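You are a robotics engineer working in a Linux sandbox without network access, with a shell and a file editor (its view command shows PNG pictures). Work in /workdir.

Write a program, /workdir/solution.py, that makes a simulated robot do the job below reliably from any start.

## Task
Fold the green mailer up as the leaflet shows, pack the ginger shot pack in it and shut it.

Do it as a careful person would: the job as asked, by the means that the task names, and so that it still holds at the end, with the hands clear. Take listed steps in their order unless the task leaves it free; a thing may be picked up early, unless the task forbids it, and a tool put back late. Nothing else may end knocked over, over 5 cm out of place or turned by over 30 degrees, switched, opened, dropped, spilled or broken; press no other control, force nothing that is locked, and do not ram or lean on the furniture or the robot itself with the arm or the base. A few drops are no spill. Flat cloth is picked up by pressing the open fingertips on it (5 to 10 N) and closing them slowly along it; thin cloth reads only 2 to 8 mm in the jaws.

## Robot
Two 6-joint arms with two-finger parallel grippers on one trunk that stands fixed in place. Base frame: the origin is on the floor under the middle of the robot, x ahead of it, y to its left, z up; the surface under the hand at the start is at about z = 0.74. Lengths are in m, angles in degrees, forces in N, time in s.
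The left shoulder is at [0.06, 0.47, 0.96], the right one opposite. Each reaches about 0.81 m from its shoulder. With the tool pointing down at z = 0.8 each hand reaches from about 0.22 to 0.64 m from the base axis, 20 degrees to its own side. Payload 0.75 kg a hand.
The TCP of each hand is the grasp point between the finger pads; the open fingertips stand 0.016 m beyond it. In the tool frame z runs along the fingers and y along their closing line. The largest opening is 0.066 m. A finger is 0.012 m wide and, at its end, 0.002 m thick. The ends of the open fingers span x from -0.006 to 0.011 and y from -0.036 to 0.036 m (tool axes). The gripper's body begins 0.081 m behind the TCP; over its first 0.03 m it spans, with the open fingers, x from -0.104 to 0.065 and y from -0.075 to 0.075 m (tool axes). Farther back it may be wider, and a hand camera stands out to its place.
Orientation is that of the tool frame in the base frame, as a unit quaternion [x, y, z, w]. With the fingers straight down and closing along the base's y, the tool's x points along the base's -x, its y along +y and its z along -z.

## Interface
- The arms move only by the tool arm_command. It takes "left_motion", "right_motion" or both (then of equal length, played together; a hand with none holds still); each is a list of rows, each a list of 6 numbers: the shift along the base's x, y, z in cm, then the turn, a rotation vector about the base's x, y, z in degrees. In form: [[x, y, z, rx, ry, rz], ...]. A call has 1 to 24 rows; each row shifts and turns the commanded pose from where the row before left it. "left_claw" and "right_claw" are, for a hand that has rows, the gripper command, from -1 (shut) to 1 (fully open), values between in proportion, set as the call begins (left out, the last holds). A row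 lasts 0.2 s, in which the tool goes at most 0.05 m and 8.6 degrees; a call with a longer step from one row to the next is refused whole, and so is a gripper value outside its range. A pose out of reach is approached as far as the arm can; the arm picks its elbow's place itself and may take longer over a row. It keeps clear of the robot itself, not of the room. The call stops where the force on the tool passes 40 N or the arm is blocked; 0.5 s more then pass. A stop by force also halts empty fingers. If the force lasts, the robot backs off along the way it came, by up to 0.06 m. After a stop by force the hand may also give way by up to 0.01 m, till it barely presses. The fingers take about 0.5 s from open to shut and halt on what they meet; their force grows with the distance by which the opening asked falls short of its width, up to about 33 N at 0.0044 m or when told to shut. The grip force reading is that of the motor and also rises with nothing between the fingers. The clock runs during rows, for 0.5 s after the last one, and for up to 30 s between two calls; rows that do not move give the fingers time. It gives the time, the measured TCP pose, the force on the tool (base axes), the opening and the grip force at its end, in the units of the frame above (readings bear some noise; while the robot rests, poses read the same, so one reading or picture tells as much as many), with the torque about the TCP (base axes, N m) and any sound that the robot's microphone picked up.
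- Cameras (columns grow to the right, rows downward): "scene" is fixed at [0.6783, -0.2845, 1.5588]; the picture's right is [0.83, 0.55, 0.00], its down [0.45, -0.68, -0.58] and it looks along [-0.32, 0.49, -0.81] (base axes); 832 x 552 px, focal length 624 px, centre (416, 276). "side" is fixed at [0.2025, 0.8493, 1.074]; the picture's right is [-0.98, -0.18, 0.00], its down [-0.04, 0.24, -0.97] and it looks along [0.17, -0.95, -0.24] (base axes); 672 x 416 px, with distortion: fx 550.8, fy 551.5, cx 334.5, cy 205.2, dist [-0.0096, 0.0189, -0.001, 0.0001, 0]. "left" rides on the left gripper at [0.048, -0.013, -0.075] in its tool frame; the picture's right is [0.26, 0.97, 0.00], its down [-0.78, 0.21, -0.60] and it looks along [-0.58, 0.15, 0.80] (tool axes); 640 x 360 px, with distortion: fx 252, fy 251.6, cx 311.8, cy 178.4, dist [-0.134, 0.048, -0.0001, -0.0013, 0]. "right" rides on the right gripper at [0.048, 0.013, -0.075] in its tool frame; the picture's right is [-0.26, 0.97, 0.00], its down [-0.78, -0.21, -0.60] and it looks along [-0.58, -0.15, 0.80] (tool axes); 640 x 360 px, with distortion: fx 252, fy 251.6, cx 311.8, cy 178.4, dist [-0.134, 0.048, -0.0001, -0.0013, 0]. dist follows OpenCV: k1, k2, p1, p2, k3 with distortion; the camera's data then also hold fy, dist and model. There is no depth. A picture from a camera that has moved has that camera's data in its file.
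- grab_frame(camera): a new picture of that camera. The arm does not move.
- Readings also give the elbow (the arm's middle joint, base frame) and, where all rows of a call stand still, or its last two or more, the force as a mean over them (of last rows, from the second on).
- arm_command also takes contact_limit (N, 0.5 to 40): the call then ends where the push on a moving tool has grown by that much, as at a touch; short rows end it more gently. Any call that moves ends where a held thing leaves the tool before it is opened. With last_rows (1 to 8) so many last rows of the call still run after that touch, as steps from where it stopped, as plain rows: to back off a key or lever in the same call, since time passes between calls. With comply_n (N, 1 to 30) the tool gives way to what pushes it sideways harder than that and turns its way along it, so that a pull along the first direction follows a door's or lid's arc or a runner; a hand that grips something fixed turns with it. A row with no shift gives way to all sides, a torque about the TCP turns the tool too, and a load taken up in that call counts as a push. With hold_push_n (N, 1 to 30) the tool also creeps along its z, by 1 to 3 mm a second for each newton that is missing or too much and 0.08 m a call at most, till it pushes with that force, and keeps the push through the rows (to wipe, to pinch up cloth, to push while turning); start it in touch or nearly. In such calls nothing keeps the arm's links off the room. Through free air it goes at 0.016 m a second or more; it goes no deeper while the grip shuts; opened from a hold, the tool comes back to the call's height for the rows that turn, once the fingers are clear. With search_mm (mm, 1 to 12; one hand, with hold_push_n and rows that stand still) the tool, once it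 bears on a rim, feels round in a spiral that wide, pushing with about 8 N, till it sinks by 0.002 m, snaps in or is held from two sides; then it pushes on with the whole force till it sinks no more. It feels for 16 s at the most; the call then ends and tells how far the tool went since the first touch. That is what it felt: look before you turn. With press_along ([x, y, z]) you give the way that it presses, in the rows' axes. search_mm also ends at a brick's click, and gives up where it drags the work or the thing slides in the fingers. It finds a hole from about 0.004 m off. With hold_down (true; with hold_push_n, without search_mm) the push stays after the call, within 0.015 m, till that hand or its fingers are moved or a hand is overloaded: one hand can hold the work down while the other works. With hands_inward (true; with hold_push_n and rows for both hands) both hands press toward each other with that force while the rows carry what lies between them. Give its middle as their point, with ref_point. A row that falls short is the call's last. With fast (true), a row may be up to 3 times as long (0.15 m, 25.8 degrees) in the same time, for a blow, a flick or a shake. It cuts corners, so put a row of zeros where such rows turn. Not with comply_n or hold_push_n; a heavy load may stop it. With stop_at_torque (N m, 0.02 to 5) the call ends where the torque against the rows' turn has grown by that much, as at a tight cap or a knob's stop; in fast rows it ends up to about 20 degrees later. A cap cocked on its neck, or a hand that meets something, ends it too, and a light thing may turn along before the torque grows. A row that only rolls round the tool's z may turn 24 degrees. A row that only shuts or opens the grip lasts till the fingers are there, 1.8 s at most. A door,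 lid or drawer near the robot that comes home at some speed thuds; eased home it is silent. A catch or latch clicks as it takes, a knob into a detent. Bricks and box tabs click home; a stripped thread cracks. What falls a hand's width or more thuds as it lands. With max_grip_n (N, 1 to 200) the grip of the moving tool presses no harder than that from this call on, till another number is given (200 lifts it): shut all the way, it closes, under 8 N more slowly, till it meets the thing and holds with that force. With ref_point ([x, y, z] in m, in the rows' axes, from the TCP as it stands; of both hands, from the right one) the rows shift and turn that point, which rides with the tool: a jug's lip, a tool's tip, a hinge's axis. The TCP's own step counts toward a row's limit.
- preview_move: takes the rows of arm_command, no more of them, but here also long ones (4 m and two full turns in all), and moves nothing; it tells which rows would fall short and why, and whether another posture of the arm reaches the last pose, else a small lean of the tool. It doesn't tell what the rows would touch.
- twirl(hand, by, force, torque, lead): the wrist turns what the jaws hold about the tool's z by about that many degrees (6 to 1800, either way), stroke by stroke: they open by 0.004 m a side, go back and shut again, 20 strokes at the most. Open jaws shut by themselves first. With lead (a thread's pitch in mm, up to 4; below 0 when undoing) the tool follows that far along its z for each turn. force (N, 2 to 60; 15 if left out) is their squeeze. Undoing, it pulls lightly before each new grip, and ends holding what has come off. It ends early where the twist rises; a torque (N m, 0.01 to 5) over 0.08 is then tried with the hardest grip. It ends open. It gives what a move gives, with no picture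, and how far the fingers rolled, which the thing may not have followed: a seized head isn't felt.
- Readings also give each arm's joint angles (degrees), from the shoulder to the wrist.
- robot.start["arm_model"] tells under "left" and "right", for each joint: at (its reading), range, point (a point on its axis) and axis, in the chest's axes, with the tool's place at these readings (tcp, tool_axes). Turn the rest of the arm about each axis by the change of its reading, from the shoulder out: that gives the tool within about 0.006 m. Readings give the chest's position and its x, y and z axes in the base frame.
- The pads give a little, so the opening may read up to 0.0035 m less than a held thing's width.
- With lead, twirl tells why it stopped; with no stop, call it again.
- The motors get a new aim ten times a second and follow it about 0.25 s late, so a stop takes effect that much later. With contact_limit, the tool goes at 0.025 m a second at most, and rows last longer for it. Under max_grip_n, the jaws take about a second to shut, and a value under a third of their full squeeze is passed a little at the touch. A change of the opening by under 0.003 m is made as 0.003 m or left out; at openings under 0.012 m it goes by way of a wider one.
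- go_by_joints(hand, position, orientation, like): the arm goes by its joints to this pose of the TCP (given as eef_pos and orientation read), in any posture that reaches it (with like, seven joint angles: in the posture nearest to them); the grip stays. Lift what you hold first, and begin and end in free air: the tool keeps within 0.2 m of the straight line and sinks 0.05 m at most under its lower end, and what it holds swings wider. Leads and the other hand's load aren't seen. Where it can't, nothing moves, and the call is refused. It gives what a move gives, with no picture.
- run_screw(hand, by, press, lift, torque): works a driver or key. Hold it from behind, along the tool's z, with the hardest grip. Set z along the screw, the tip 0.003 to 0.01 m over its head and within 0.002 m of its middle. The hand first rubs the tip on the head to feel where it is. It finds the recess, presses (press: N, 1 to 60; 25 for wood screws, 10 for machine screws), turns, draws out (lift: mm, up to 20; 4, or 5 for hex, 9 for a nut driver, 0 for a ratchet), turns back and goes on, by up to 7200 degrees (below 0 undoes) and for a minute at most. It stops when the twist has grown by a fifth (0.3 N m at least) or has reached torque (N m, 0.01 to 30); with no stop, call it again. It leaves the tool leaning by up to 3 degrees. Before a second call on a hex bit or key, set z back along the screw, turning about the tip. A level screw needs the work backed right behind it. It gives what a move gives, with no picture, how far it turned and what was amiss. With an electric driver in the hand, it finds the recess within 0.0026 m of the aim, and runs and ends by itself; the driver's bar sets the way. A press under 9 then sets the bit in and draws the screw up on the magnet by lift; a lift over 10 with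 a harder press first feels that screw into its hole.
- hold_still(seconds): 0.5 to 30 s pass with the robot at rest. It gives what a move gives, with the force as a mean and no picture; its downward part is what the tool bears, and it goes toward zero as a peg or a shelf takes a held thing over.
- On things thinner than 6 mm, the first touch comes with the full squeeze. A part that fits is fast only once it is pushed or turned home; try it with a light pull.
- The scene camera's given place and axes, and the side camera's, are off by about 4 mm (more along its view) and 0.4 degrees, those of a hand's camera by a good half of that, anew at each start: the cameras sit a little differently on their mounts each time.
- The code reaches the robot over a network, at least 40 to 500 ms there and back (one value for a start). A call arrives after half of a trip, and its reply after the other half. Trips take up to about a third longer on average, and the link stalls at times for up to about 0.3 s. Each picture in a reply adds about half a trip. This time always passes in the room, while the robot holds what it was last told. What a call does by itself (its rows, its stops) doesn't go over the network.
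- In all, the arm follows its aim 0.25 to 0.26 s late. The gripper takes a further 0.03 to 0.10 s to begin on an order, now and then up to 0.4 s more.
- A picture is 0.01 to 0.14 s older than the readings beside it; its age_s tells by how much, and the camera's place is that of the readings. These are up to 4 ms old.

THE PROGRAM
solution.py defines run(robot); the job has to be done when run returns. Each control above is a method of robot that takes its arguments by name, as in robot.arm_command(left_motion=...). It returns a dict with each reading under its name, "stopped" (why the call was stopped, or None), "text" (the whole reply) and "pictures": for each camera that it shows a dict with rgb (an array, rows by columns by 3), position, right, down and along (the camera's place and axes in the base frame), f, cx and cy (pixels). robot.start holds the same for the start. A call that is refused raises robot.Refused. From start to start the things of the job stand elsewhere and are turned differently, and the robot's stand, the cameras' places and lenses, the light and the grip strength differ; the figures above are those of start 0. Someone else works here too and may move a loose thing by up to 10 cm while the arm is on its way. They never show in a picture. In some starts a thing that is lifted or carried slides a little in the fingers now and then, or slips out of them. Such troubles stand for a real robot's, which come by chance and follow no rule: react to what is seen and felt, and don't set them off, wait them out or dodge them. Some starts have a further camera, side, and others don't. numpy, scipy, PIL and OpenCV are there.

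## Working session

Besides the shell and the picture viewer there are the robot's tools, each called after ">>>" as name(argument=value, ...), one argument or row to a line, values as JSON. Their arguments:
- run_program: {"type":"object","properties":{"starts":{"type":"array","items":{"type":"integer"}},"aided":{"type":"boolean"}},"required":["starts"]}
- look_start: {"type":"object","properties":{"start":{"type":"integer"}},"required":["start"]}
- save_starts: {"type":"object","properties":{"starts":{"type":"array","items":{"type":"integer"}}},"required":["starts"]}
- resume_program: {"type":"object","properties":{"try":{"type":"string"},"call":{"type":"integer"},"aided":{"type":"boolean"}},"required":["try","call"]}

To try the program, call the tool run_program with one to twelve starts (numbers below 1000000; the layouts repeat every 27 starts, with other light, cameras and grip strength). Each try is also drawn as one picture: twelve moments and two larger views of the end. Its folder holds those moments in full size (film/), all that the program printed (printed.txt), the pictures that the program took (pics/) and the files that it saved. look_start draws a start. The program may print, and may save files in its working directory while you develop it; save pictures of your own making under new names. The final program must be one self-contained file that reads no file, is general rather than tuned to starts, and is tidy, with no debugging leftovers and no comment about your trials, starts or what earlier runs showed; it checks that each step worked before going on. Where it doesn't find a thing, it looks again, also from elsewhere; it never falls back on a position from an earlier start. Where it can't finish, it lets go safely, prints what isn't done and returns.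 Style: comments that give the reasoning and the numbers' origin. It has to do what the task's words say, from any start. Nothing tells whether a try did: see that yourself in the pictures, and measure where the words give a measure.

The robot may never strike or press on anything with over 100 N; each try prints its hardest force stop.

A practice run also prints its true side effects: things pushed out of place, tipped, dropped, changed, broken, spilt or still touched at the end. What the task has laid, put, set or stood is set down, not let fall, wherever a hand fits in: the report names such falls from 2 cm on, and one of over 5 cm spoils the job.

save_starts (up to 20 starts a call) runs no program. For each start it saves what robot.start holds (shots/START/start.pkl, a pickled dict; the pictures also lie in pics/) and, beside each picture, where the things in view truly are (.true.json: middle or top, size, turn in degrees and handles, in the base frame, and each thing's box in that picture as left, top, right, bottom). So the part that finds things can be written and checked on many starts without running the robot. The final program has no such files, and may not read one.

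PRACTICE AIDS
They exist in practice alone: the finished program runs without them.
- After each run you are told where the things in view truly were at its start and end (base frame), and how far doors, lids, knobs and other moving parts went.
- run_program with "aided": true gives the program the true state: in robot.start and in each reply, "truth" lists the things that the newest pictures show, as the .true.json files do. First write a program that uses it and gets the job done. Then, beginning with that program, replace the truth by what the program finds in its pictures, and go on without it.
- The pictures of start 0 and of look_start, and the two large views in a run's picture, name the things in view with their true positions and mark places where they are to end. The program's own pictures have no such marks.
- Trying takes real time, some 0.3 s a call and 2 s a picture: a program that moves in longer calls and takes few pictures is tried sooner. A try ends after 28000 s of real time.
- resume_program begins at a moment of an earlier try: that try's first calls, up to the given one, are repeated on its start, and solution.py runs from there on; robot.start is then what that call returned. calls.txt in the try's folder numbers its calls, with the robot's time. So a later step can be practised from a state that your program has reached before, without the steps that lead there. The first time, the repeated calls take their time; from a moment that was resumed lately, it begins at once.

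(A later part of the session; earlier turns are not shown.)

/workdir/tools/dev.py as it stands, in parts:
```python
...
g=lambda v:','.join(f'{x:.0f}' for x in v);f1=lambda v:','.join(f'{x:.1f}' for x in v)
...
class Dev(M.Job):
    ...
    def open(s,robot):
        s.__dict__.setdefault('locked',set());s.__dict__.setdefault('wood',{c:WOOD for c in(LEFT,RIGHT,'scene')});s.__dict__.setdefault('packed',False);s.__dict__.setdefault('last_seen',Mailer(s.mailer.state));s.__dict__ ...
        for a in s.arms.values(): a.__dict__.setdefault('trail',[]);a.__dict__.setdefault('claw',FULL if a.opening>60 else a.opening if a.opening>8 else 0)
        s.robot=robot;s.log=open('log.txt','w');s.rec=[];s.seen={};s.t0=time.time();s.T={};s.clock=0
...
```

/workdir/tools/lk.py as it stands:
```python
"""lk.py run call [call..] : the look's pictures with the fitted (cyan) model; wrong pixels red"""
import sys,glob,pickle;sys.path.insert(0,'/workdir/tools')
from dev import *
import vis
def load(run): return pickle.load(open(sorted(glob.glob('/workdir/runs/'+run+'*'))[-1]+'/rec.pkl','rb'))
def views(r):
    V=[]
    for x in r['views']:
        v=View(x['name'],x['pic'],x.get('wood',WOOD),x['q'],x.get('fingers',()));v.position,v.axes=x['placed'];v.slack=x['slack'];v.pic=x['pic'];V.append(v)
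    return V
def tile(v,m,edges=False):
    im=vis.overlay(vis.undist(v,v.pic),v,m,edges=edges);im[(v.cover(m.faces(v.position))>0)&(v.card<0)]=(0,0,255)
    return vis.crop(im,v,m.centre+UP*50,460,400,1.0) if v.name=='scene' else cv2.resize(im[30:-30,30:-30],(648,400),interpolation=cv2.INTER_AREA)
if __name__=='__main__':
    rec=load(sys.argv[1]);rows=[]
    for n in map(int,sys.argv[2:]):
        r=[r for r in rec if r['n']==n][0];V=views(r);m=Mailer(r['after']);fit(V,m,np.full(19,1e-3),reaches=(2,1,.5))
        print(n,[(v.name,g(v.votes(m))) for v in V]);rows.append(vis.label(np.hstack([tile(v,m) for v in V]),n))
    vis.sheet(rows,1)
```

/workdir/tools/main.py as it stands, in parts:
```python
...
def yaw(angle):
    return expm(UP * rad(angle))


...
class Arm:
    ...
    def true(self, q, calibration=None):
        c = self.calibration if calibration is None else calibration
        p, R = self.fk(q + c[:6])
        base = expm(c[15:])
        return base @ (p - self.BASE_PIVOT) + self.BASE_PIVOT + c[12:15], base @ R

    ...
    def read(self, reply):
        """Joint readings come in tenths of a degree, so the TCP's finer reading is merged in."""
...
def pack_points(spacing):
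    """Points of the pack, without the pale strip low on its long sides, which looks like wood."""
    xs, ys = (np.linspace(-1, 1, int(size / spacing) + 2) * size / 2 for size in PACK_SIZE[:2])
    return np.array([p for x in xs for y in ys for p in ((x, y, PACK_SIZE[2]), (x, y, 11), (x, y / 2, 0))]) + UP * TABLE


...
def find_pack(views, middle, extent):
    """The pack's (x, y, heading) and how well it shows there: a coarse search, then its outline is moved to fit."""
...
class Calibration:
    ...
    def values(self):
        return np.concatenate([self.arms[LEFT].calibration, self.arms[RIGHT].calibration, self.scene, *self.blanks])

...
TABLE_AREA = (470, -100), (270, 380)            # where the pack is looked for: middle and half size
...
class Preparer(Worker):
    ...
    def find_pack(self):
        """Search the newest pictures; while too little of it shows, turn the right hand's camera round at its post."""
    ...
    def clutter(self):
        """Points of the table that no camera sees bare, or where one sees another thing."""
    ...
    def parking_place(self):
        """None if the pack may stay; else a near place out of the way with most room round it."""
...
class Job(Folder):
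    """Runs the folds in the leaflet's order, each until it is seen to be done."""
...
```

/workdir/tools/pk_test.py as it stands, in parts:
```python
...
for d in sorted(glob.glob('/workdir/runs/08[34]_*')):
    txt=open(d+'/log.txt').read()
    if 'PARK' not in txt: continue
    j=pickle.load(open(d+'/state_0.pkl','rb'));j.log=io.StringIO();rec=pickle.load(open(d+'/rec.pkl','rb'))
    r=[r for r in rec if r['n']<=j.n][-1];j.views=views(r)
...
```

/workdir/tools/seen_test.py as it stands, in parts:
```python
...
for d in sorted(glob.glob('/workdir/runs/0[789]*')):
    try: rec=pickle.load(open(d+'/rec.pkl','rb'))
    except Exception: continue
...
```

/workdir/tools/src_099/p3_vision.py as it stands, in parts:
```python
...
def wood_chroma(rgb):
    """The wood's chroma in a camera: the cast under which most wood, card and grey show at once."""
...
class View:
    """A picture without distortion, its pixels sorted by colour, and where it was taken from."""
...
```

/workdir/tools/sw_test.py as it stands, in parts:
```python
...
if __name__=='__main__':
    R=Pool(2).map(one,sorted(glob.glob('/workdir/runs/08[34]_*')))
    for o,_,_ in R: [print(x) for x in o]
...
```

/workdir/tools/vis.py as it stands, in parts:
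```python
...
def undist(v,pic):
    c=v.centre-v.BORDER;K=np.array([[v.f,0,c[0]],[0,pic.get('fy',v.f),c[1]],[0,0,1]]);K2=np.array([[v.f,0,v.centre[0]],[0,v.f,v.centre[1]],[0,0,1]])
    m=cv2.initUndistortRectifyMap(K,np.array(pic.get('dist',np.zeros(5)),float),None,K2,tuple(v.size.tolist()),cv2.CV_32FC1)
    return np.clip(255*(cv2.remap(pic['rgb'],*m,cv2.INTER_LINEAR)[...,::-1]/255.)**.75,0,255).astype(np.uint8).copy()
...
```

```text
truly, parts that move: green mailer left outer wall turns from 90 (shut) to 0 (open) degrees: -0 at the start, -0 to 90.6 on the way, 89.4 at the end; green mailer left wall top turns from 90 (shut) to 0 (open) degrees: 0 at the start, 0 to 99.9 on the way, 91 at the end; green mailer left back ear turns from 90 (shut) to 0 (open) degrees: 0 at the start, -19.2 to 146.7 on the way, 89.5 at the end; green mailer left inner wall turns from 90 (shut) to 0 (open) degrees: 0 at the start, 0 to 109 on the way, 88.2 at the end; green mailer left front ear turns from 90 (shut) to 0 (open) degrees: -0 at the start, -10.8 to 146.6 on the way, 89.4 at the end; green mailer back wall turns from 90 (shut) to 0 (open) degrees: -0 at the start, -0 to 144.7 on the way, 91.4 at the end; green mailer left lid wing turns from 90 (shut) to 0 (open) degrees: 0 at the start, 0 to 172 on the way, 101.6 at the end; green mailer front wall turns from 90 (shut) to 0 (open) degrees: 0 at the start, 0 to 139.7 on the way, 89.2 at the end
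The mailer is folded, packed and shut.

start 440: the program ran to its end; ended at 1315 s after 627 calls; force stops 0; side effects: none; picture: runs/100_start440/film.png
truly, at the start (base frame, m): green mailer middle [0.281, 0.052, 0.741], turned -100.0 degrees; ginger shot pack middle [0.394, -0.21, 0.758], turned 71.0 degrees; green mailer inside top [0.285, 0.051, 0.743], turned -100.0 degrees; kale wad middle [0.381, -0.35, 0.764], turned -85.0 degrees; kale wad middle [0.377, -0.407, 0.764], turned -98.0 degrees; pineapple cube middle [0.31, -0.375, 0.764], turned -111.0 degrees; green mailer left back ear middle [0.374, 0.145, 0.741], turned to 0.0 degrees (shut 90.0, open 0.0); green mailer back wall middle [0.357, 0.039, 0.741], turned to -0.0 degrees (shut 90.0, open 0.0); green mailer left outer wall middle [0.3, 0.162, 0.741], turned to -0.0 degrees (shut 90.0, open 0.0); green mailer left wall top middle [0.305, 0.189, 0.741], turned to 0.0 degrees (shut 90.0, open 0.0); kale wad middle [0.385, -0.465, 0.764], turned -110.0 degrees; green mailer right lid wing middle [0.416, -0.067, 0.741], turned to 0.0 degrees (shut 90.0, open 0.0); green mailer left lid wing middle [0.448, 0.119, 0.741], turned to 0.0 degrees (shut 90.0, open 0.0); green mailer left inner wall middle [0.309, 0.216, 0.741], turned to 0.0 degrees (shut 90.0, open 0.0); green mailer lid middle [0.431, 0.026, 0.741], turned to -0.0 degrees (shut 90.0, open 0.0); small chopping board middle [0.345, -0.435, 0.746], turned -90.0 degrees
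truly, at the end (base frame, m): green mailer middle [0.358, 0.006, 0.741], turned -95.0 degrees; ginger shot pack middle [0.359, 0.007, 0.761], turned 84.0 degrees; green mailer inside top [0.362, 0.006, 0.743], turned -95.0 degrees; green mailer right wall top middle [0.351, -0.079, 0.789], turned to 91.8 degrees (shut 90.0, open 0.0); green mailer left wall top middle [0.366, 0.091, 0.789], turned to 93.6 degrees (shut 90.0, open 0.0); green mailer right outer wall middle [0.351, -0.082, 0.766], turned to 89.4 degrees (shut 90.0, open 0.0); green mailer left outer wall middle [0.366, 0.094, 0.766], turned to 89.4 degrees (shut 90.0, open 0.0); green mailer left front ear middle [0.336, 0.093, 0.764], turned to 89.4 degrees (shut 90.0, open 0.0); green mailer right inner wall middle [0.351, -0.075, 0.766], turned to 87.3 degrees (shut 90.0, open 0.0); green mailer right back ear middle [0.38, -0.081, 0.763], turned to 89.5 degrees (shut 90.0, open 0.0); green mailer left inner wall middle [0.365, 0.087, 0.765], turned to 85.6 degrees (shut 90.0, open 0.0); green mailer right front ear middle [0.321, -0.076, 0.764], turned to 89.4 degrees (shut 90.0, open 0.0); green mailer left lid wing middle [0.365, 0.079, 0.77], turned to 101.8 degrees (shut 90.0, open 0.0); green mailer right lid wing middle [0.352, -0.067, 0.77], turned to 103.3 degrees (shut 90.0, open 0.0); green mailer left back ear middle [0.395, 0.088, 0.763], turned to 89.5 degrees (shut 90.0, open 0.0); kale wad middle [0.381, -0.35, 0.764], turned -85.0 degrees
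truly, parts that move: green mailer left back ear turns from 90 (shut) to 0 (open) degrees: 0 at the start, -17.7 to 148.6 on the way, 89.5 at the end; green mailer back wall turns from 90 (shut) to 0 (open) degrees: -0 at the start, -0 to 144.1 on the way, 91.4 at the end; green mailer left outer wall turns from 90 (shut) to 0 (open) degrees: -0 at the start, -0 to 90.6 on the way, 89.4 at the end; green mailer left wall top turns from 90 (shut) to 0 (open) degrees: 0 at the start, 0 to 99.5 on the way, 93.6 at the end; green mailer right lid wing turns from 90 (shut) to 0 (open) degrees: 0 at the start, 0 to 172 on the way, 103.3 at the end; green mailer left lid wing turns from 90 (shut) to 0 (open) degrees: 0 at the start, 0 to 172 on the way, 101.8 at the end; green mailer left inner wall turns from 90 (shut) to 0 (open) degrees: 0 at the start, 0 to 99.5 on the way, 85.6 at the end; green mailer lid turns from 90 (shut) to 0 (open) degrees: -0 at the start, -1.9 to 91.2 on the way, 91.2 at the end
The mailer is folded, packed and shut.
```

```bash
cd /workdir; cmp solution.py runs/100_start434/solution.py && echo same; cat runs/100_start4*/printed.txt | sort | uniq -c; python3 - <<'E'
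import cv2,glob,numpy as np
T=[]
for d in sorted(glob.glob('/workdir/runs/100_*')):
    im=cv2.imread(sorted(glob.glob(d+'/pics/*right.png'))[-1])[50:280,165:475].copy();cv2.putText(im,d[-3:],(4,18),0,.6,(255,255,255),2);T.append(im)
cv2.imwrite('/workdir/view/a.png',np.vstack([np.hstack(T[i:i+4]) for i in range(0,12,4)]))
E
ls runs/100_start434/pics/*.png | xargs -n1 basename | sed 's/.png//' | tr '\n' ' ' | tail -c 1700
```

```text
same
     12 The mailer is folded, packed and shut.
      1 While putting the pack in: the pack could not be gripped.
t 226_right 227_scene 231_left 232_right 233_scene 242_left 243_right 244_scene 253_left 254_right 255_scene 264_left 265_right 266_scene 278_left 279_right 280_scene 283_left 284_right 285_scene 294_left 295_right 296_scene 299_left 300_right 301_scene 305_left 306_right 307_scene 323_left 324_right 325_scene 328_left 329_right 330_scene 333_left 334_right 335_scene 344_left 345_right 346_scene 349_left 350_right 351_scene 355_left 356_right 357_scene 386_left 387_right 388_scene 391_left 392_right 393_scene 397_left 398_right 399_scene 427_left 428_right 429_scene 432_left 433_right 434_scene 438_left 439_right 440_scene 460_left 461_right 462_scene 474_left 475_right 476_scene 504_left 505_right 506_scene 518_left 519_right 520_scene 523_left 524_right 525_scene 534_left 535_right 536_scene 539_left 540_right 541_scene 545_left 546_right 547_scene 560_left 561_right 562_scene 574_left 575_right 576_scene 608_left 609_right 610_scene 624_left 625_right 626_scene 638_left 639_right 640_scene 643_right 647_left 648_right 649_scene 652_right 656_left 657_right 658_scene 661_right 665_left 666_right 667_scene 670_right 674_left 675_right 676_scene 679_right 683_left 684_right 685_scene 692_left 693_right 694_scene 696_right 697_scene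 700_right 701_scene 705_right 706_scene 710_right 711_scene 714_right 715_scene 719_right 721_right 732_left 733_right 734_scene 740_left 741_right 742_scene 763_left 764_right 765_scene 769_left 770_right 771_scene 774_left 775_right 776_scene 781_left 782_right 783_scene 798_left 799_right 800_scene 803_left 804_right 805_scene 810_left 811_right 812_scene 831_left 832_right 833_scene 838_left 839_right 840_scene 857_left 858_right 859_scene 
```

View /workdir/view/a.png

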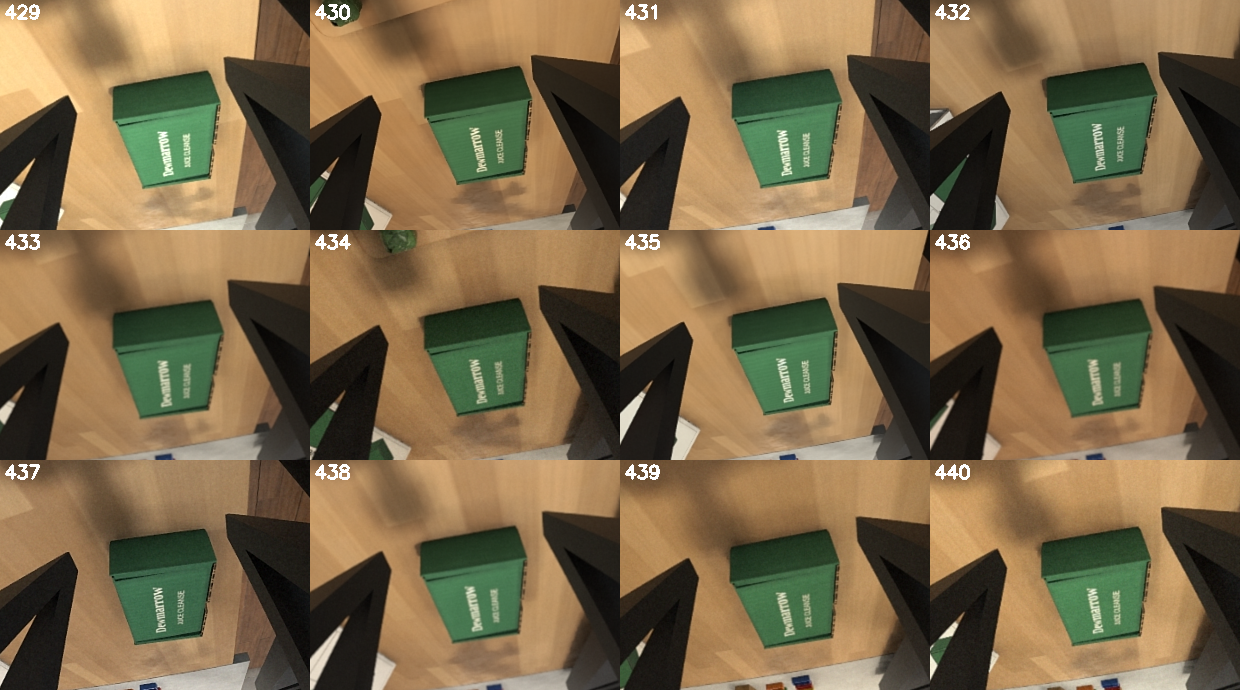

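```bash
cd /workdir; sed -n 76,135p src/p5_setup.py; sed -n 175,247p src/p5_setup.py; python3 - <<'E'
import cv2,numpy as np
d='/workdir/runs/100_start434/pics/';T=[]
for n in('639_right','640_scene','643_right','652_right','679_right','696_right','710_right','719_right','721_right'):
    im=cv2.resize(cv2.imread(d+n+'.png'),(426,250),interpolation=cv2.INTER_AREA);cv2.putText(im,n,(4,18),0,.6,(255,255,255),2);T.append(im)
cv2.imwrite('/workdir/view/a.png',np.vstack([np.hstack(T[i:i+3]) for i in range(0,9,3)]))
E
```

```text
        raise Trouble("the cameras could not be calibrated")

    def find_pack(self):
        """Search the newest pictures; while too little of it shows, turn the right hand's camera round at its post."""
        pack, shown = find_pack(self.views, *TABLE_AREA)
        if 0.1 < shown < 0.4 and self.pack is not None and same_place(pack, self.pack):
            return      # partly hidden, but where it was just now
        for height, x_heading in ((0, 150), (0, 215), (0, 280), (0, 20), (70, 120), (70, 190), (70, 260), (70, 40)):
            if shown > 0.4:
                break
            p, R, _ = self.post(RIGHT, self.at(RIGHT, NO_FORCE, tool(0, 10, x_heading), frame=Mailer()).R)
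            self.swing({RIGHT: Pose(p + UP * height, R, NO_FORCE)})
            self.views = self.views + [self.picture(RIGHT), self.picture("scene")]
            self.swing({RIGHT: self.post(RIGHT)})
            pack, shown = find_pack(self.views, *TABLE_AREA)
        if shown < 0.25:
            raise Trouble("the pack is not to be seen")
        self.pack = pack

    def pack_pose(self, pack, R, height):
        """The right hand over the middle of the pack; R is in the pack's axes."""
        R = yaw(pack[2]) @ R
        return Pose(vec(*pack[:2], TABLE + height) - R @ TIP, R, NO_FORCE)

    def from_shoulder(self, pack):
        """The heading from the pack to the right shoulder, and the pack headed with its nearer end."""
        away = self.arms[RIGHT].points[0, :2] - pack[:2]
        toward = deg(np.arctan2(away[1], away[0]))
        return toward, vec(*pack[:2], toward + wrap(pack[2] - toward, 180))

    def pack_grasp(self, pack, mailer):
        """The most upright way to take the pack across its width: its place, and the hand's axes in it.

        The wrist leans towards the shoulder to reach farther, and the gripper has to clear this mailer.
        """
        toward, pack = self.from_shoulder(pack)
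        across = np.sign(toward - pack[2])
        for along, side in ((0, 0), (8, 0), (16, 0), (8, 4), (16, 4), (24, 0), (24, 5), (16, 9), (32, 5), (32, 10)):
            R = tool(along, side * across, 0)
            poses = [self.pack_pose(pack, R, z) for z in (23, 50, 90)]
            if self.reaches(RIGHT, poses[:2], spare=15) and self.clears(poses, mailer):
                return pack, R
        return None, None

    def pull_pack(self):
        """Draw the pack nearer under the fingertips, by its near end so that it swings into line."""
        toward, pack = self.from_shoulder(self.pack)
        spot = vec(*pack[:2], TABLE + PACK_SIZE[2]) + heading(pack[2]) * 30

        def at(R, nearer, z, push=0):
            lowest = leading(R, -UP, tip_corners())
            return Pose(spot + heading(toward) * nearer + UP * z - R @ lowest, R, (heading(toward) * 0.3 - UP) * push)

        leans = (yaw(toward) @ tool(lean, 0, 0) for lean in (16, 28, 40, 48))
        R = next((R for R in leans if self.reaches(RIGHT, [at(R, 0, 0), at(R, 0, 25)], spare=10)), None)
        if R is None:
            raise Trouble("the pack lies out of reach")
        self.enter(RIGHT, at(R, 50, 90), at(R, 0, 25), opening=0)
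        self.move(RIGHT, at(R, 0, 6), at(R, 0, 0, 6), step=4)
        self.move(RIGHT, at(R, 55, 0, 6), step=8)
    def work_area(self):
        """Where card and right hand have still to pass lower than the pack is high."""
        def slide(mailer, goal):
            return [mailer.at(pose) for pose in between(mailer.pose, goal, (30, 30, 9))]

        def zone(place, x0, x1, width):
            points = np.array([(x, -y, 0) for x in np.linspace(x0, x1, 15) for y in np.linspace(0, width, 18)])
            return points @ yaw(place[2]).T + vec(*place[:2], 0)

        places, zones = [self.mailer], [zone(FOR_LID, -70, 90, 100)]
        if self.mailer["front"] < 60:
            zones.append(zone(self.for_walls, -160, -100, 70))
        if self.mailer["back"] < 60:
            places += slide(self.mailer, self.for_walls)
            places.append(Mailer(places[-1].state))
            places[-1]["front"] = places[-1]["back"] = 90
        if self.mailer["right front ear"] < 60:
            zones += [zone(FOR_SIDES, -110, 35, 150), zone(FOR_SIDES, 35, 105, 180)]
        if RIGHT not in self.locked:
            places += slide(places[-1], FOR_SIDES)
            zones.append(zone(FOR_SIDES, -30, 35, 250))
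        else:
            places += slide(self.mailer, FOR_LID)
        return cKDTree(np.vstack([place.points() for place in places] + zones)[:, :2])

    def clutter(self):
        """Points of the table that no camera sees bare, or where one sees another thing."""
        cells = np.array([(x, y, TABLE) for x in range(180, 700, 6) for y in range(-420, 200, 6)], float)
        bare, taken = np.zeros(len(cells), bool), np.zeros(len(cells), bool)
        for view in self.views:
            ours = view.cover(self.mailer.faces(view.position)) | view.hull(pack_corners(self.pack))
            ours = cv2.dilate(ours, np.ones((13, 13), np.uint8)) > 0
            other = (((view.card != 0) & ~view.wood) | view.yellow) & ~ours
            taken |= view.sample(cv2.erode(other.astype(np.uint8), np.ones((3, 3), np.uint8)), cells) > 0
            bare |= view.sample(view.wood | ours, cells) > 0
        return cKDTree(cells[taken | ~bare, :2])

    def parking_place(self):
        """None if the pack may stay; else a near place out of the way with most room round it."""
        outline, work_area = pack_points(15)[::3, :2], self.work_area()
        box = Mailer().at(FOR_LID)
        for name in ["front", "back"] + [f"{hand} {part}" for hand in SIDE for part in ("outer", "top", "inner")]:
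            box[name] = 90

        def room(tree, places):
            return vec(*[tree.query(place[:2] + outline @ yaw(place[2])[:2, :2].T)[0].min() for place in places])

        if room(work_area, [self.pack])[0] > 12 and self.pack_grasp(self.pack, box)[0] is not None:
            return None
        places = np.array([(x, y, turn) for x in range(264, 580, 12) for y in range(-300, 0, 12)
                           for turn in range(-225, -45, 15)], float)
        places = places[room(work_area, places) > 22]
        score = np.minimum(room(self.clutter(), places), 55) - 0.06 * norm(places[:, :2] - self.pack[:2], axis=1)
        # The hand gets there leaning as it has gripped the pack, and later fetches it upright.
        upright, grasp = tool(0, 0, 0), self.pack_grasp(self.pack, self.mailer)[1]
        for place in places[np.argsort(-score)[:400]]:
            bring, fetch = ([self.pack_pose(place, R, z) for z in (23, 70)]
                            for R in (upright if grasp is None else grasp, upright))
            if self.reaches(RIGHT, bring + fetch, -5) and self.clears(bring, self.mailer) and self.clears(fetch, box):
                return place
        raise Trouble("there is no room to put the pack aside")

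    def park_pack(self, place):
        """Carry the pack aside 45 mm over the table: clear of low things, and no great height to fall from."""
        R, _ = self.take_pack()
        self.move(RIGHT, self.pack_pose(self.pack, R, 45), self.pack_pose(self.pack, R, 70), step=9, **HELD)
        self.move(RIGHT, self.pack_pose(place, R, 70), step=20, **HELD)
        self.move(RIGHT, self.pack_pose(place, R, 33), step=10, **HELD)
        self.move(RIGHT, self.pack_pose(place, R, 23)._replace(force=-2 * UP), step=4, **HELD)
        self.release_pack(FULL)
        self.pack = place
        self.move(RIGHT, self.pack_pose(place, R, 50), self.pack_pose(place, R, 130), step=20)
        self.leave(RIGHT)
```

View /workdir/view/a.png

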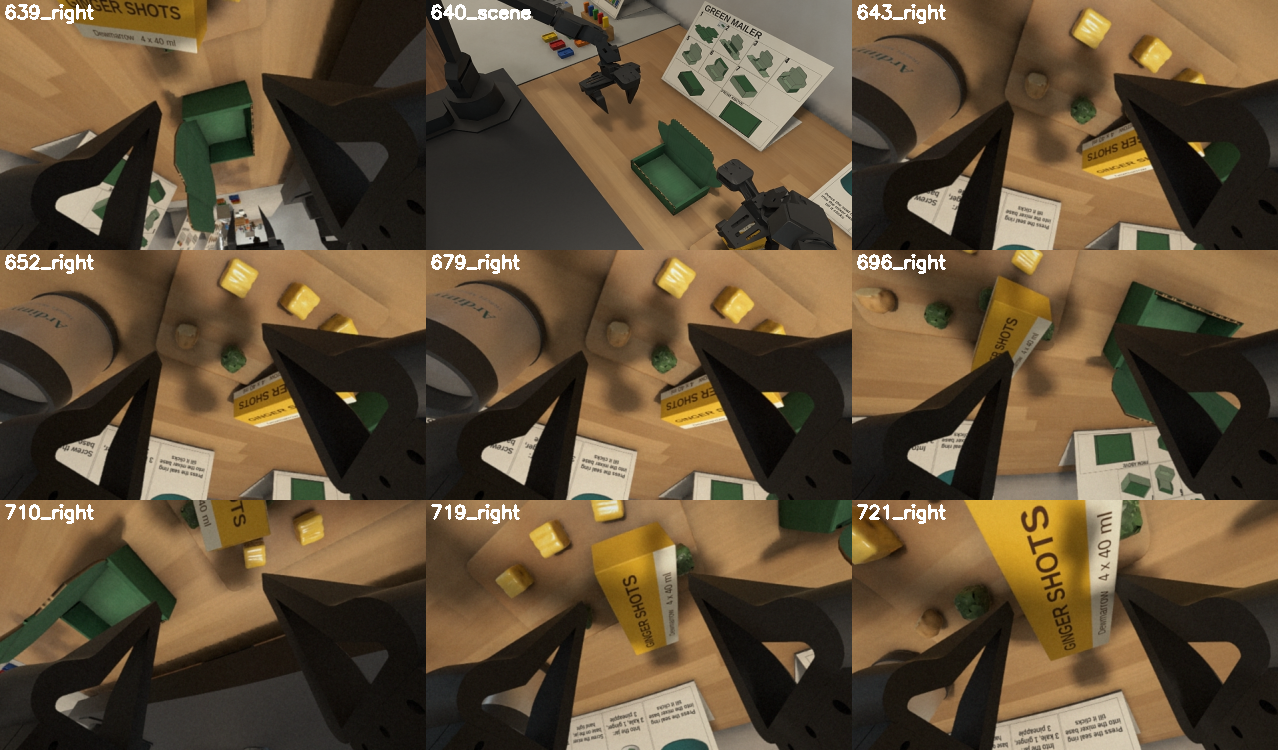

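```bash
cd /workdir; ls runs/100_start434/pics/*.png | xargs -n1 basename | sed 's/.png//' | tr '\n' ' ' | head -c 1250; echo; ls runs/100_start434/film
```

```text
000_left 000_right 000_scene 000_side 002_left 003_right 005_scene 008_scene 010_left 013_left 015_left 018_left 022_left 024_left 027_right 029_right 032_right 034_right 038_right 041_right 044_left 045_right 046_scene 049_scene 051_left 054_left 056_left 059_left 063_left 065_left 068_right 070_right 073_right 075_right 079_right 082_right 083_left 084_right 085_scene 088_right 091_right 104_left 105_right 106_scene 108_left 109_right 110_scene 118_left 119_right 120_scene 122_scene 124_left 126_left 129_left 131_left 133_left 136_left 139_left 142_left 144_right 146_right 148_right 151_right 153_right 155_right 159_right 161_right 162_left 163_right 164_scene 167_left 168_right 169_scene 176_left 177_right 178_scene 183_left 184_right 185_scene 195_left 196_right 197_scene 213_left 214_right 215_scene 218_left 219_right 220_scene 225_left 226_right 227_scene 231_left 232_right 233_scene 242_left 243_right 244_scene 253_left 254_right 255_scene 264_left 265_right 266_scene 278_left 279_right 280_scene 283_left 284_right 285_scene 294_left 295_right 296_scene 299_left 300_right 301_scene 305_left 306_right 307_scene 323_left 324_right 325_scene 328_left 329_right 330_scene 333_left 334_right 335_scene 344_left 345_right 346_scene
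00_0s.png
01_201s.png
02_487s.png
03_662s.png
04_885s.png
05_1029s.png
06_1202s.png
07_1251s.png
08_1323s.png
09_1374s.png
10_1430s.png
11_1530s.png
```

```bash
cd /workdir; python3 - <<'E'
import cv2,numpy as np
d='/workdir/runs/100_start434/pics/';T=[]
for n in('000_scene','085_scene','091_right','105_right','106_scene','109_right','110_scene','120_scene','164_scene','163_right','254_right','439_right'):
    im=cv2.resize(cv2.imread(d+n+'.png'),(426,250),interpolation=cv2.INTER_AREA);cv2.putText(im,n,(4,18),0,.6,(255,255,255),2);T.append(im)
cv2.imwrite('/workdir/view/a.png',np.vstack([np.hstack(T[i:i+3]) for i in range(0,12,3)]))
E
sed -n 78,106p runs/100_start434/calls.txt | cut -c1-130
```

```text
78 155.8 s arm_command
79 158.1 s arm_command
80 160.2 s arm_command
81 162.9 s arm_command
82 166.8 s arm_command
83 167.0 s grab_frame
84 167.3 s grab_frame
85 167.6 s grab_frame
86 172.1 s arm_command
87 172.3 s grab_frame
88 172.6 s grab_frame
89 172.9 s grab_frame
90 174.8 s arm_command
91 176.3 s arm_command
92 178.2 s arm_command
93 182.1 s arm_command
94 184.8 s arm_command
95 188.3 s arm_command
96 188.5 s grab_frame
97 188.8 s grab_frame
98 189.1 s grab_frame
99 191.0 s arm_command
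100 191.2 s grab_frame
101 194.1 s arm_command
102 194.3 s grab_frame
103 197.9 s arm_command
104 198.1 s grab_frame
105 201.3 s arm_command
106 201.5 s grab_frame
```

View /workdir/view/a.png

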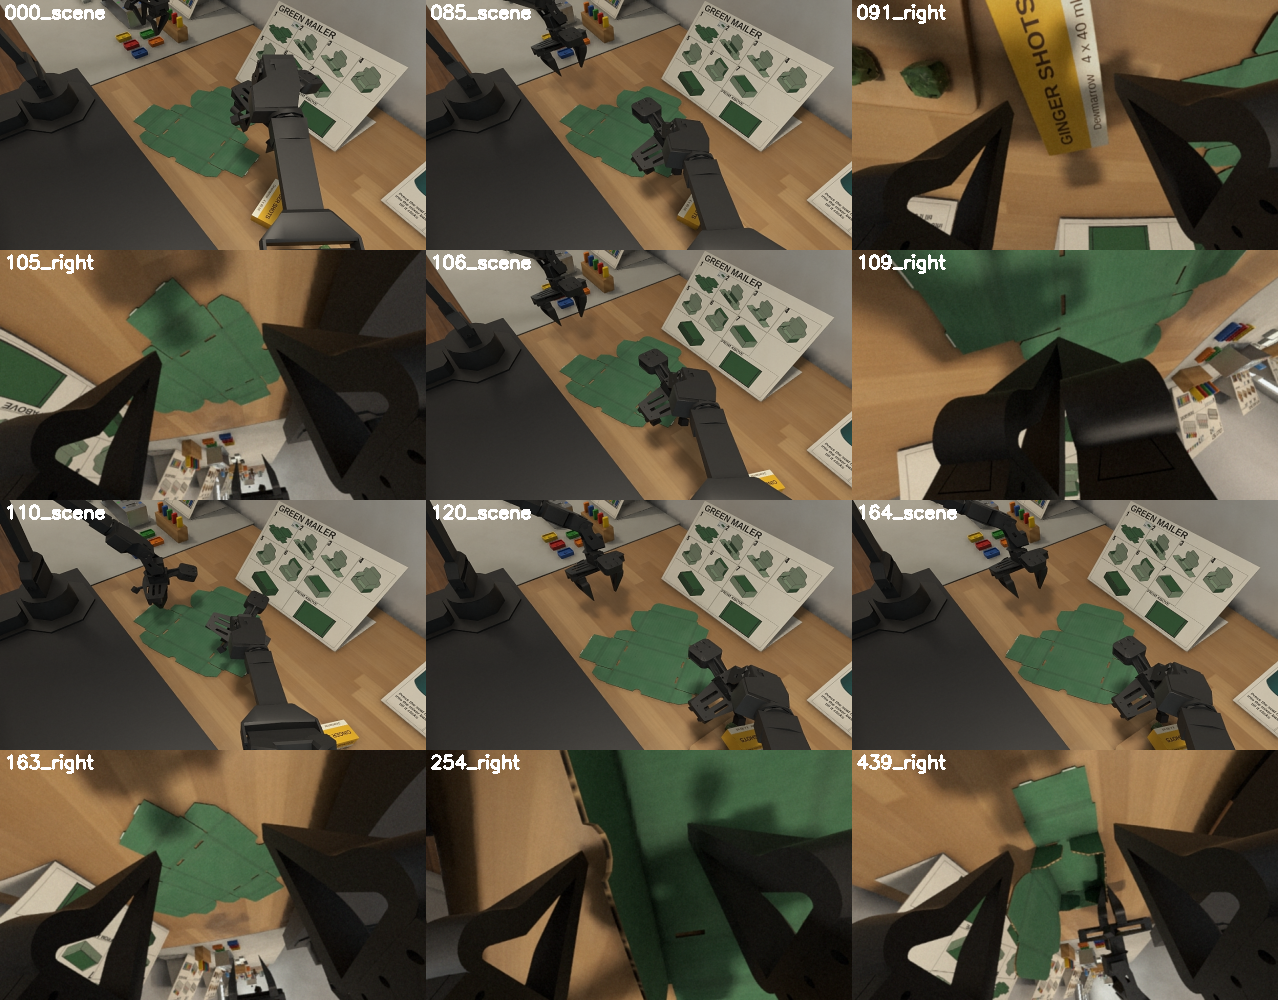

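```bash
cd /workdir; sed -n 1,14p src/p5_setup.py; sed -n 296,305p src/p5_setup.py; cat > tools/pk2.py <<'E'
import sys,glob,pickle,io,json;sys.path.insert(0,'/workdir/tools')
from lk import *
def things(k):
    T={}
    for d in glob.glob('/workdir/shots/*'):
        if int(d.split('/')[-1])%27==k%27:
            for f in glob.glob(d+'/pics/*.true.json'):
                x=json.load(open(f))
                for t in (x if isinstance(x,list) else x.get('things',[])):
                    if 'mailer' not in t['name'] and 'shot pack' not in t['name']: T[t['name'],tuple(t.get('centre',t.get('top',())))]=t
    return list(T.values())
if __name__=='__main__':
    for t in things(2):
        c=t.get('centre',t.get('top'))
        if c[1]<0.1: print(t['name'],c,t.get('size'),t.get('yaw'))
E
python3 tools/pk2.py; ls shots | wc -l
```

```text
# ---------------------------------------------------------------- getting ready

# The mailer's working places as (x, y, turn), all within reach of both arms. Turned by 35 degrees,
# the left hand gets behind the lid. The ears need room before the trunk, and the right side wall
# needs 260 mm of free table beside the middle. The lid is shut at a nearer place.
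FOR_WALLS, FOR_SIDES, FOR_LID = vec(350, 80, 35), vec(415, 68, 0), vec(355, 2, 1)

# The hand's leans and rolls for the calibration pictures span those of the work.
FIRST_SURVEY = [(0, 15, 90), (22, 22, 150), (0, 15, 250), (-12, 35, 170), (-15, 5, 30)]
SECOND_SURVEY = [(0, 45, 90), (20, 12, 70), (0, 0, 130), (-15, 10, 200), (10, 25, 270), (0, 42, 180), (-10, 22, 10)]

TABLE_AREA = (470, -100), (270, 380)            # where the pack is looked for: middle and half size
HELD = dict(carrying=True, touching=True)       # options of a move with the pack in the hand

        self.look(shift=10)

    def get_ready(self):
        self.find_blank()
        self.calibrate(FIRST_SURVEY)
        self.mailer["base"] = wrap(self.mailer["base"])
        # The table may end not far before a blank that lies far out, so that stays about as far out.
        self.for_walls = vec(np.clip(self.mailer.pose[0] - 20, FOR_WALLS[0], 380), *FOR_WALLS[1:])


kale wad [0.381, -0.2, 0.764] [0.023, 0.023, 0.023] -85.0
pineapple cube [0.31, -0.225, 0.764] [0.023, 0.023, 0.023] -111.0
109
```

```bash
cd /workdir; cat > tools/pk2.py <<'E'
import sys,glob,pickle,io,json;sys.path.insert(0,'/workdir/tools')
from lk import *
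def layouts():
    L={}
    for f in glob.glob('/workdir/shots/*/pics/*.true.json'):
        x=json.load(open(f));k=int(f.split('/')[3])%27
        for t in (x if isinstance(x,list) else x.get('things',[])):
            if t['name']=='kale wad' and abs(t['yaw']+85)<1: L[k]=np.array(t['centre'][:2])*1000
    return L
if __name__=='__main__':
    L=layouts();print({k:g(v) for k,v in sorted(L.items())})
    S={}
    for f in glob.glob('/workdir/shots/*/pics/*.true.json'):
        x=json.load(open(f));k=int(f.split('/')[3])%27
        for t in (x if isinstance(x,list) else x.get('things',[])):
            c=t.get('centre')
            if c and k in L and 'mailer' not in t['name'] and 'shot pack' not in t['name'] and c[1]<0: S[t['name'],g(np.array(c[:2])*1000-L[k])]=(c[2],t.get('size'),t['yaw'])
    for k,v in sorted(S.items()): print(k,v)
E
python3 tools/pk2.py | cut -c1-600 | head -30
```

```text
{0: '381,-250', 1: '431,-350', 2: '381,-200', 3: '431,-300', 4: '431,-350', 5: '481,-350', 6: '381,-250', 7: '381,-400', 8: '381,-350', 9: '381,-250', 10: '381,-300', 12: '381,-350', 13: '431,-300', 14: '481,-350', 15: '431,-350', 16: '381,-350', 17: '381,-250', 18: '381,-400', 20: '381,-350', 21: '381,-300', 22: '431,-250', 23: '431,-350', 24: '481,-250', 25: '431,-200', 26: '481,-350'}
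('drying rest', '-66,-540') (0.747, [0.08, 0.072, 0.015], -90.0)
('ginger nub', '0,-170') (0.763, [0.024, 0.022, 0.023], -82.0)
('kale wad', '-4,-57') (0.764, [0.023, 0.023, 0.023], -98.0)
('kale wad', '0,0') (0.764, [0.023, 0.023, 0.023], -85.0)
('kale wad', '4,-115') (0.764, [0.023, 0.023, 0.023], -110.0)
('pineapple cube', '-68,-147') (0.764, [0.023, 0.023, 0.023], -95.0)
('pineapple cube', '-71,-25') (0.764, [0.023, 0.023, 0.023], -111.0)
('pineapple cube', '-76,-85') (0.764, [0.023, 0.023, 0.023], -97.0)
('small chopping board', '-36,-85') (0.746, [0.23, 0.15, 0.012], -90.0)
('small mixer base', '-106,-425') (0.758, [0.06, 0.06, 0.036], -90.0)
('travel blender motor', '54,-290') (0.791, [0.096, 0.096, 0.102], -90.0)
```

```bash
cd /workdir; cat > tools/pk3.py <<'E'
import sys,glob,re;sys.path.insert(0,'/workdir/tools')
from pk2 import *
L=layouts();outline=pack_points(15)[::3,:2]
def gap(place,k):
    if k%27 not in L: return 999
    p=place[:2]+outline@yaw(place[2])[:2,:2].T;d=np.abs(p-L[k%27]-(-36,-85))-(75,115)
    return (norm(np.maximum(d,0),axis=1)+np.minimum(d.max(1),0)).min()
if __name__=='__main__':
  for d in sorted(glob.glob('/workdir/runs/08[34]_*')+glob.glob('/workdir/runs/07[4-9]_*')):
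    if not os.path.exists(d+'/state_0.pkl') or not os.path.exists(d+'/rec.pkl'): continue
    txt=open(d+'/log.txt').read();k=int(d.split('start')[-1])
    if 'PARK' not in txt: continue
    try:
        j=pickle.load(open(d+'/state_0.pkl','rb'));j.log=io.StringIO();rec=pickle.load(open(d+'/rec.pkl','rb'))
        r=[r for r in rec if r['n']<=j.n][-1];j.views=views(r)
        pack,shown=M.find_pack(j.views,*TABLE_AREA)
        if shown<0.4: continue
        j.pack=pack;pl=M.Job.parking_place(j)
    except Exception as e: print(d[-12:],repr(e)[:60]);continue
    if pl is None: continue
    print(d[-12:],k%27,g(pack),'->',g(pl),'seen room %.0f'%j.clutter().query(pl[:2]+outline@yaw(pl[2])[:2,:2].T)[0].min(),'board gap %.0f'%gap(pl,k))
E
timeout 570 python3 tools/pk3.py
```

```text
074_start128 20 447,-193,-89 -> 468,-228,-165 seen room 70 board gap 50
074_start129 21 478,-160,64 -> 504,-204,-105 seen room 78 board gap 44
074_start132 24 506,-120,45 -> 312,-192,-90 seen room 45 board gap 31
077_start163 1 464,-200,-94 -> 504,-204,-120 seen room 62 board gap 55
077_start165 3 500,-174,-51 -> 528,-204,-60 seen room 55 board gap 57
077_start168 6 425,-122,13 -> 504,-204,-105 seen room 67 board gap 42
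077_start170 8 385,-206,70 -> 360,-228,-195 seen room 117 board gap 50
077_start171 9 443,-118,-9 -> 492,-276,-90 seen room 55 board gap 45
077_start175 13 552,-163,-60 -> 552,-168,-120 seen room 66 board gap 67
077_start181 19 510,-67,-58 -> 564,-192,-60 seen room 64 board gap 999
077_start187 25 517,-11,21 -> 552,-156,-150 seen room 56 board gap 16
083_start172 10 431,-107,15 -> 516,-192,-135 seen room 62 board gap 61
083_start211 22 384,-128,10 -> 300,-192,-120 seen room 59 board gap 7
083_start219 3 497,-171,-51 -> 528,-204,-60 seen room 62 board gap 57
083_start235 19 511,-61,-56 -> 564,-192,-60 seen room 61 board gap 999
083_start240 24 510,-114,46 -> 552,-156,-120 seen room 59 board gap 10
083_start245 2 369,-101,22 -> 492,-216,-150 seen room 64 board gap 4
083_start252 9 445,-100,-8 -> 492,-264,-90 seen room 56 board gap 45
083_start258 15 474,-219,-77 -> 480,-228,-150 seen room 85 board gap 37
083_start268 25 519,-8,22 -> 552,-156,-150 seen room 59 board gap 16
084_start297 0 397,-117,6 -> 264,-144,-195 seen room 62 board gap 34
084_start298 1 464,-214,-100 -> 468,-240,-180 seen room 57 board gap 53
084_start303 6 422,-127,13 -> 468,-228,-165 seen room 76 board gap -12
084_start305 8 394,-201,70 -> 396,-240,-195 seen room 108 board gap 44
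084_start310 13 552,-159,-60 -> 552,-168,-180 seen room 56 board gap 77
084_start316 19 521,-69,-57 -> 576,-180,-60 seen room 61 board gap 999
084_start322 25 516,-8,21 -> 276,-276,-90 seen room 51 board gap 17
```

```bash
cd /workdir; grep -n "^class View" -A62 src/p3_vision.py | cut -d- -f2- | head -80; python3 - <<'E'
import sys,json,glob;sys.path.insert(0,'/workdir/tools')
from dev import *
import vis
d='/workdir/runs/100_start434/pics/';T=[]
def pic(n,d=d):
    c=json.load(open(d+n+'.json'));c['rgb']=cv2.imread(d+n+'.png')[...,::-1].copy();return c
wood=wood_chroma(pic('003_right')['rgb'])
for n in('696_right','705_right','714_right'):
    c=pic(n);v=View('right',c,wood,None,());im=vis.undist(v,c['rgb']);m=im//3
    m[v.wood]=(90,120,150);m[v.card>0]=(0,255,0);m[(v.card<0)&~v.wood]=(0,0,255);m[v.yellow]=(0,255,255)
    T.append(np.vstack([cv2.resize(x,(426,250),interpolation=cv2.INTER_AREA) for x in(im,m)]))
e='/workdir/runs/100_start432/pics/';F=sorted(glob.glob(e+'*.png'));nm=[f.split('/')[-1][:-4] for f in F]
single=[n for i,n in enumerate(nm[1:-1],1) if 'right' in n and 'left' not in nm[i-1] and 'scene' not in nm[i+1] and int(n[:3])>400];print(single)
U=[cv2.resize(cv2.imread(e+n+'.png'),(426,250),interpolation=cv2.INTER_AREA) for n in (single*3)[:3]]
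cv2.imwrite('/workdir/view/a.png',np.vstack([np.hstack(T),np.hstack(U)]))
E
```

```text
21:class View:
    """A picture without distortion, its pixels sorted by colour, and where it was taken from."""

    BORDER = 50     # room for the corners, which move outwards as the distortion goes

    def __init__(self, name, picture, wood, q, fingers):
        self.name, self.q, self.f = name, q, picture["f"]
        self.given = (np.array(picture["position"]) * 1000,
                      nearest_rotation(np.column_stack([picture[k] for k in ("right", "down", "along")])))
        self.position, self.axes = self.given
        self.slack = np.ones(6)
        # The robot's pixel coordinates begin at a pixel's corner, OpenCV's at its middle.
        centre = vec(picture["cx"], picture["cy"]) - 0.5
        self.centre = centre + self.BORDER
        before = np.array([[self.f, 0, centre[0]], [0, picture.get("fy", self.f), centre[1]], [0, 0, 1]])
        after = np.array([[self.f, 0, self.centre[0]], [0, self.f, self.centre[1]], [0, 0, 1]])
        self.size = np.array(picture["rgb"].shape[1::-1]) + 2 * self.BORDER
        maps = cv2.initUndistortRectifyMap(before, np.array(picture.get("dist", np.zeros(5)), float), None,
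                                           after, tuple(self.size.tolist()), cv2.CV_32FC1)
        rgb = cv2.remap(cv2.GaussianBlur(picture["rgb"].astype(np.float32), (0, 0), 0.8), *maps, cv2.INTER_LINEAR)
        # A hand's own fingers shine with the wood's colour, so they are blacked out.
        for finger in fingers:
            rgb[self.hull(finger)] = 0
        self.sort_colours(rgb, wood)

    def sort_colours(self, rgb, origin):
        """The pack's yellow lies at (0, -0.75). Dark grey is the robot: it may hide anything, so it does not count."""
        a, b = np.moveaxis(chroma(rgb) - np.float32(origin), -1, 0)
        light, clipped = rgb[..., 1], rgb[..., 0] > 245
        for radius in (0.15, 0.1):
            wood = (np.hypot(a, b) < radius) & (light > 35) & ~clipped
            if wood.sum() > 3000:
                a, b = a - np.median(a[wood]), b - np.median(b[wood])
        wood_light = np.median(light[wood]) if wood.sum() > 3000 else 110
        # Where red is clipped, things look greener than they are; the card is never that bright.
        a = np.where(clipped, np.minimum(a, np.where(light < 225, 0.1, 0.25)), a)
        green = (a > 0.4) & (light > 14)
        self.wood = (np.abs(a) < 0.13) & (np.abs(b) < 0.16) & (light > 22)
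        # In bright light the yellow's red and green are clipped, which makes it paler.
        self.yellow = (b < -0.28) & (a < 0.3) & (light > 25) | (b < -0.1) & ~green & (light > 225)
        white = ~green & (b > 0.12) & (light > wood_light * 1.1)
        self.card = green.astype(np.int8) - (self.wood | white)
        self.pack = 2 * self.yellow.astype(np.int8) + white - 2 * (self.wood | green).astype(np.int8)
        self.find_edges(a, rgb[..., 1] - rgb[..., 0])

    def find_edges(self, greenness, excess):
        """Where card meets wood or white, to a fraction of a pixel, with the outward normals."""
        contours = cv2.findContours((greenness > 0.36).astype(np.uint8), cv2.RETR_LIST, cv2.CHAIN_APPROX_NONE)[0]
        pixels = np.vstack([c[::2, 0] for c in contours if len(c) > 25] + [np.zeros((1, 2), int)])
        smooth = cv2.GaussianBlur(greenness, (0, 0), 1.5)
        normals = -np.stack(np.gradient(smooth)[::-1], -1)[pixels[:, 1], pixels[:, 0]]
        normals /= norm(normals, axis=1)[:, None] + 1e-9
        across = (pixels[:, None] + normals[:, None] * np.arange(-4, 4.1, 0.5)[:, None]).transpose(2, 0, 1)[::-1]
        kind = map_coordinates(self.card, across, order=0)
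        good = (kind[:, :3] > 0).all(1) & (kind[:, -3:] < 0).all(1)
        # G - R mixes linearly in a blurred edge, so its mean across the edge tells where that is.
        profile = map_coordinates(excess, across, order=1)
        inside, outside = profile[:, :3].mean(1, keepdims=True), profile[:, -3:].mean(1, keepdims=True)
        share = np.clip((profile - outside) / np.maximum(inside - outside, 1), 0, 1)
        self.edges = (pixels + normals * (share.sum(1, keepdims=True) / 2 - 4.25))[good]
        self.normals = normals[good]

    def project(self, points):Traceback (most recent call last):
  File "<stdin>", line 9, in <module>
  File "/workdir/tools/vis.py", line 6, in undist
    c=v.centre-v.BORDER;K=np.array([[v.f,0,c[0]],[0,pic.get('fy',v.f),c[1]],[0,0,1]]);K2=np.array([[v.f,0,v.centre[0]],[0,v.f,v.centre[1]],[0,0,1]])
                                                    ^^^^^^^
AttributeError: 'numpy.ndarray' object has no attribute 'get'
```

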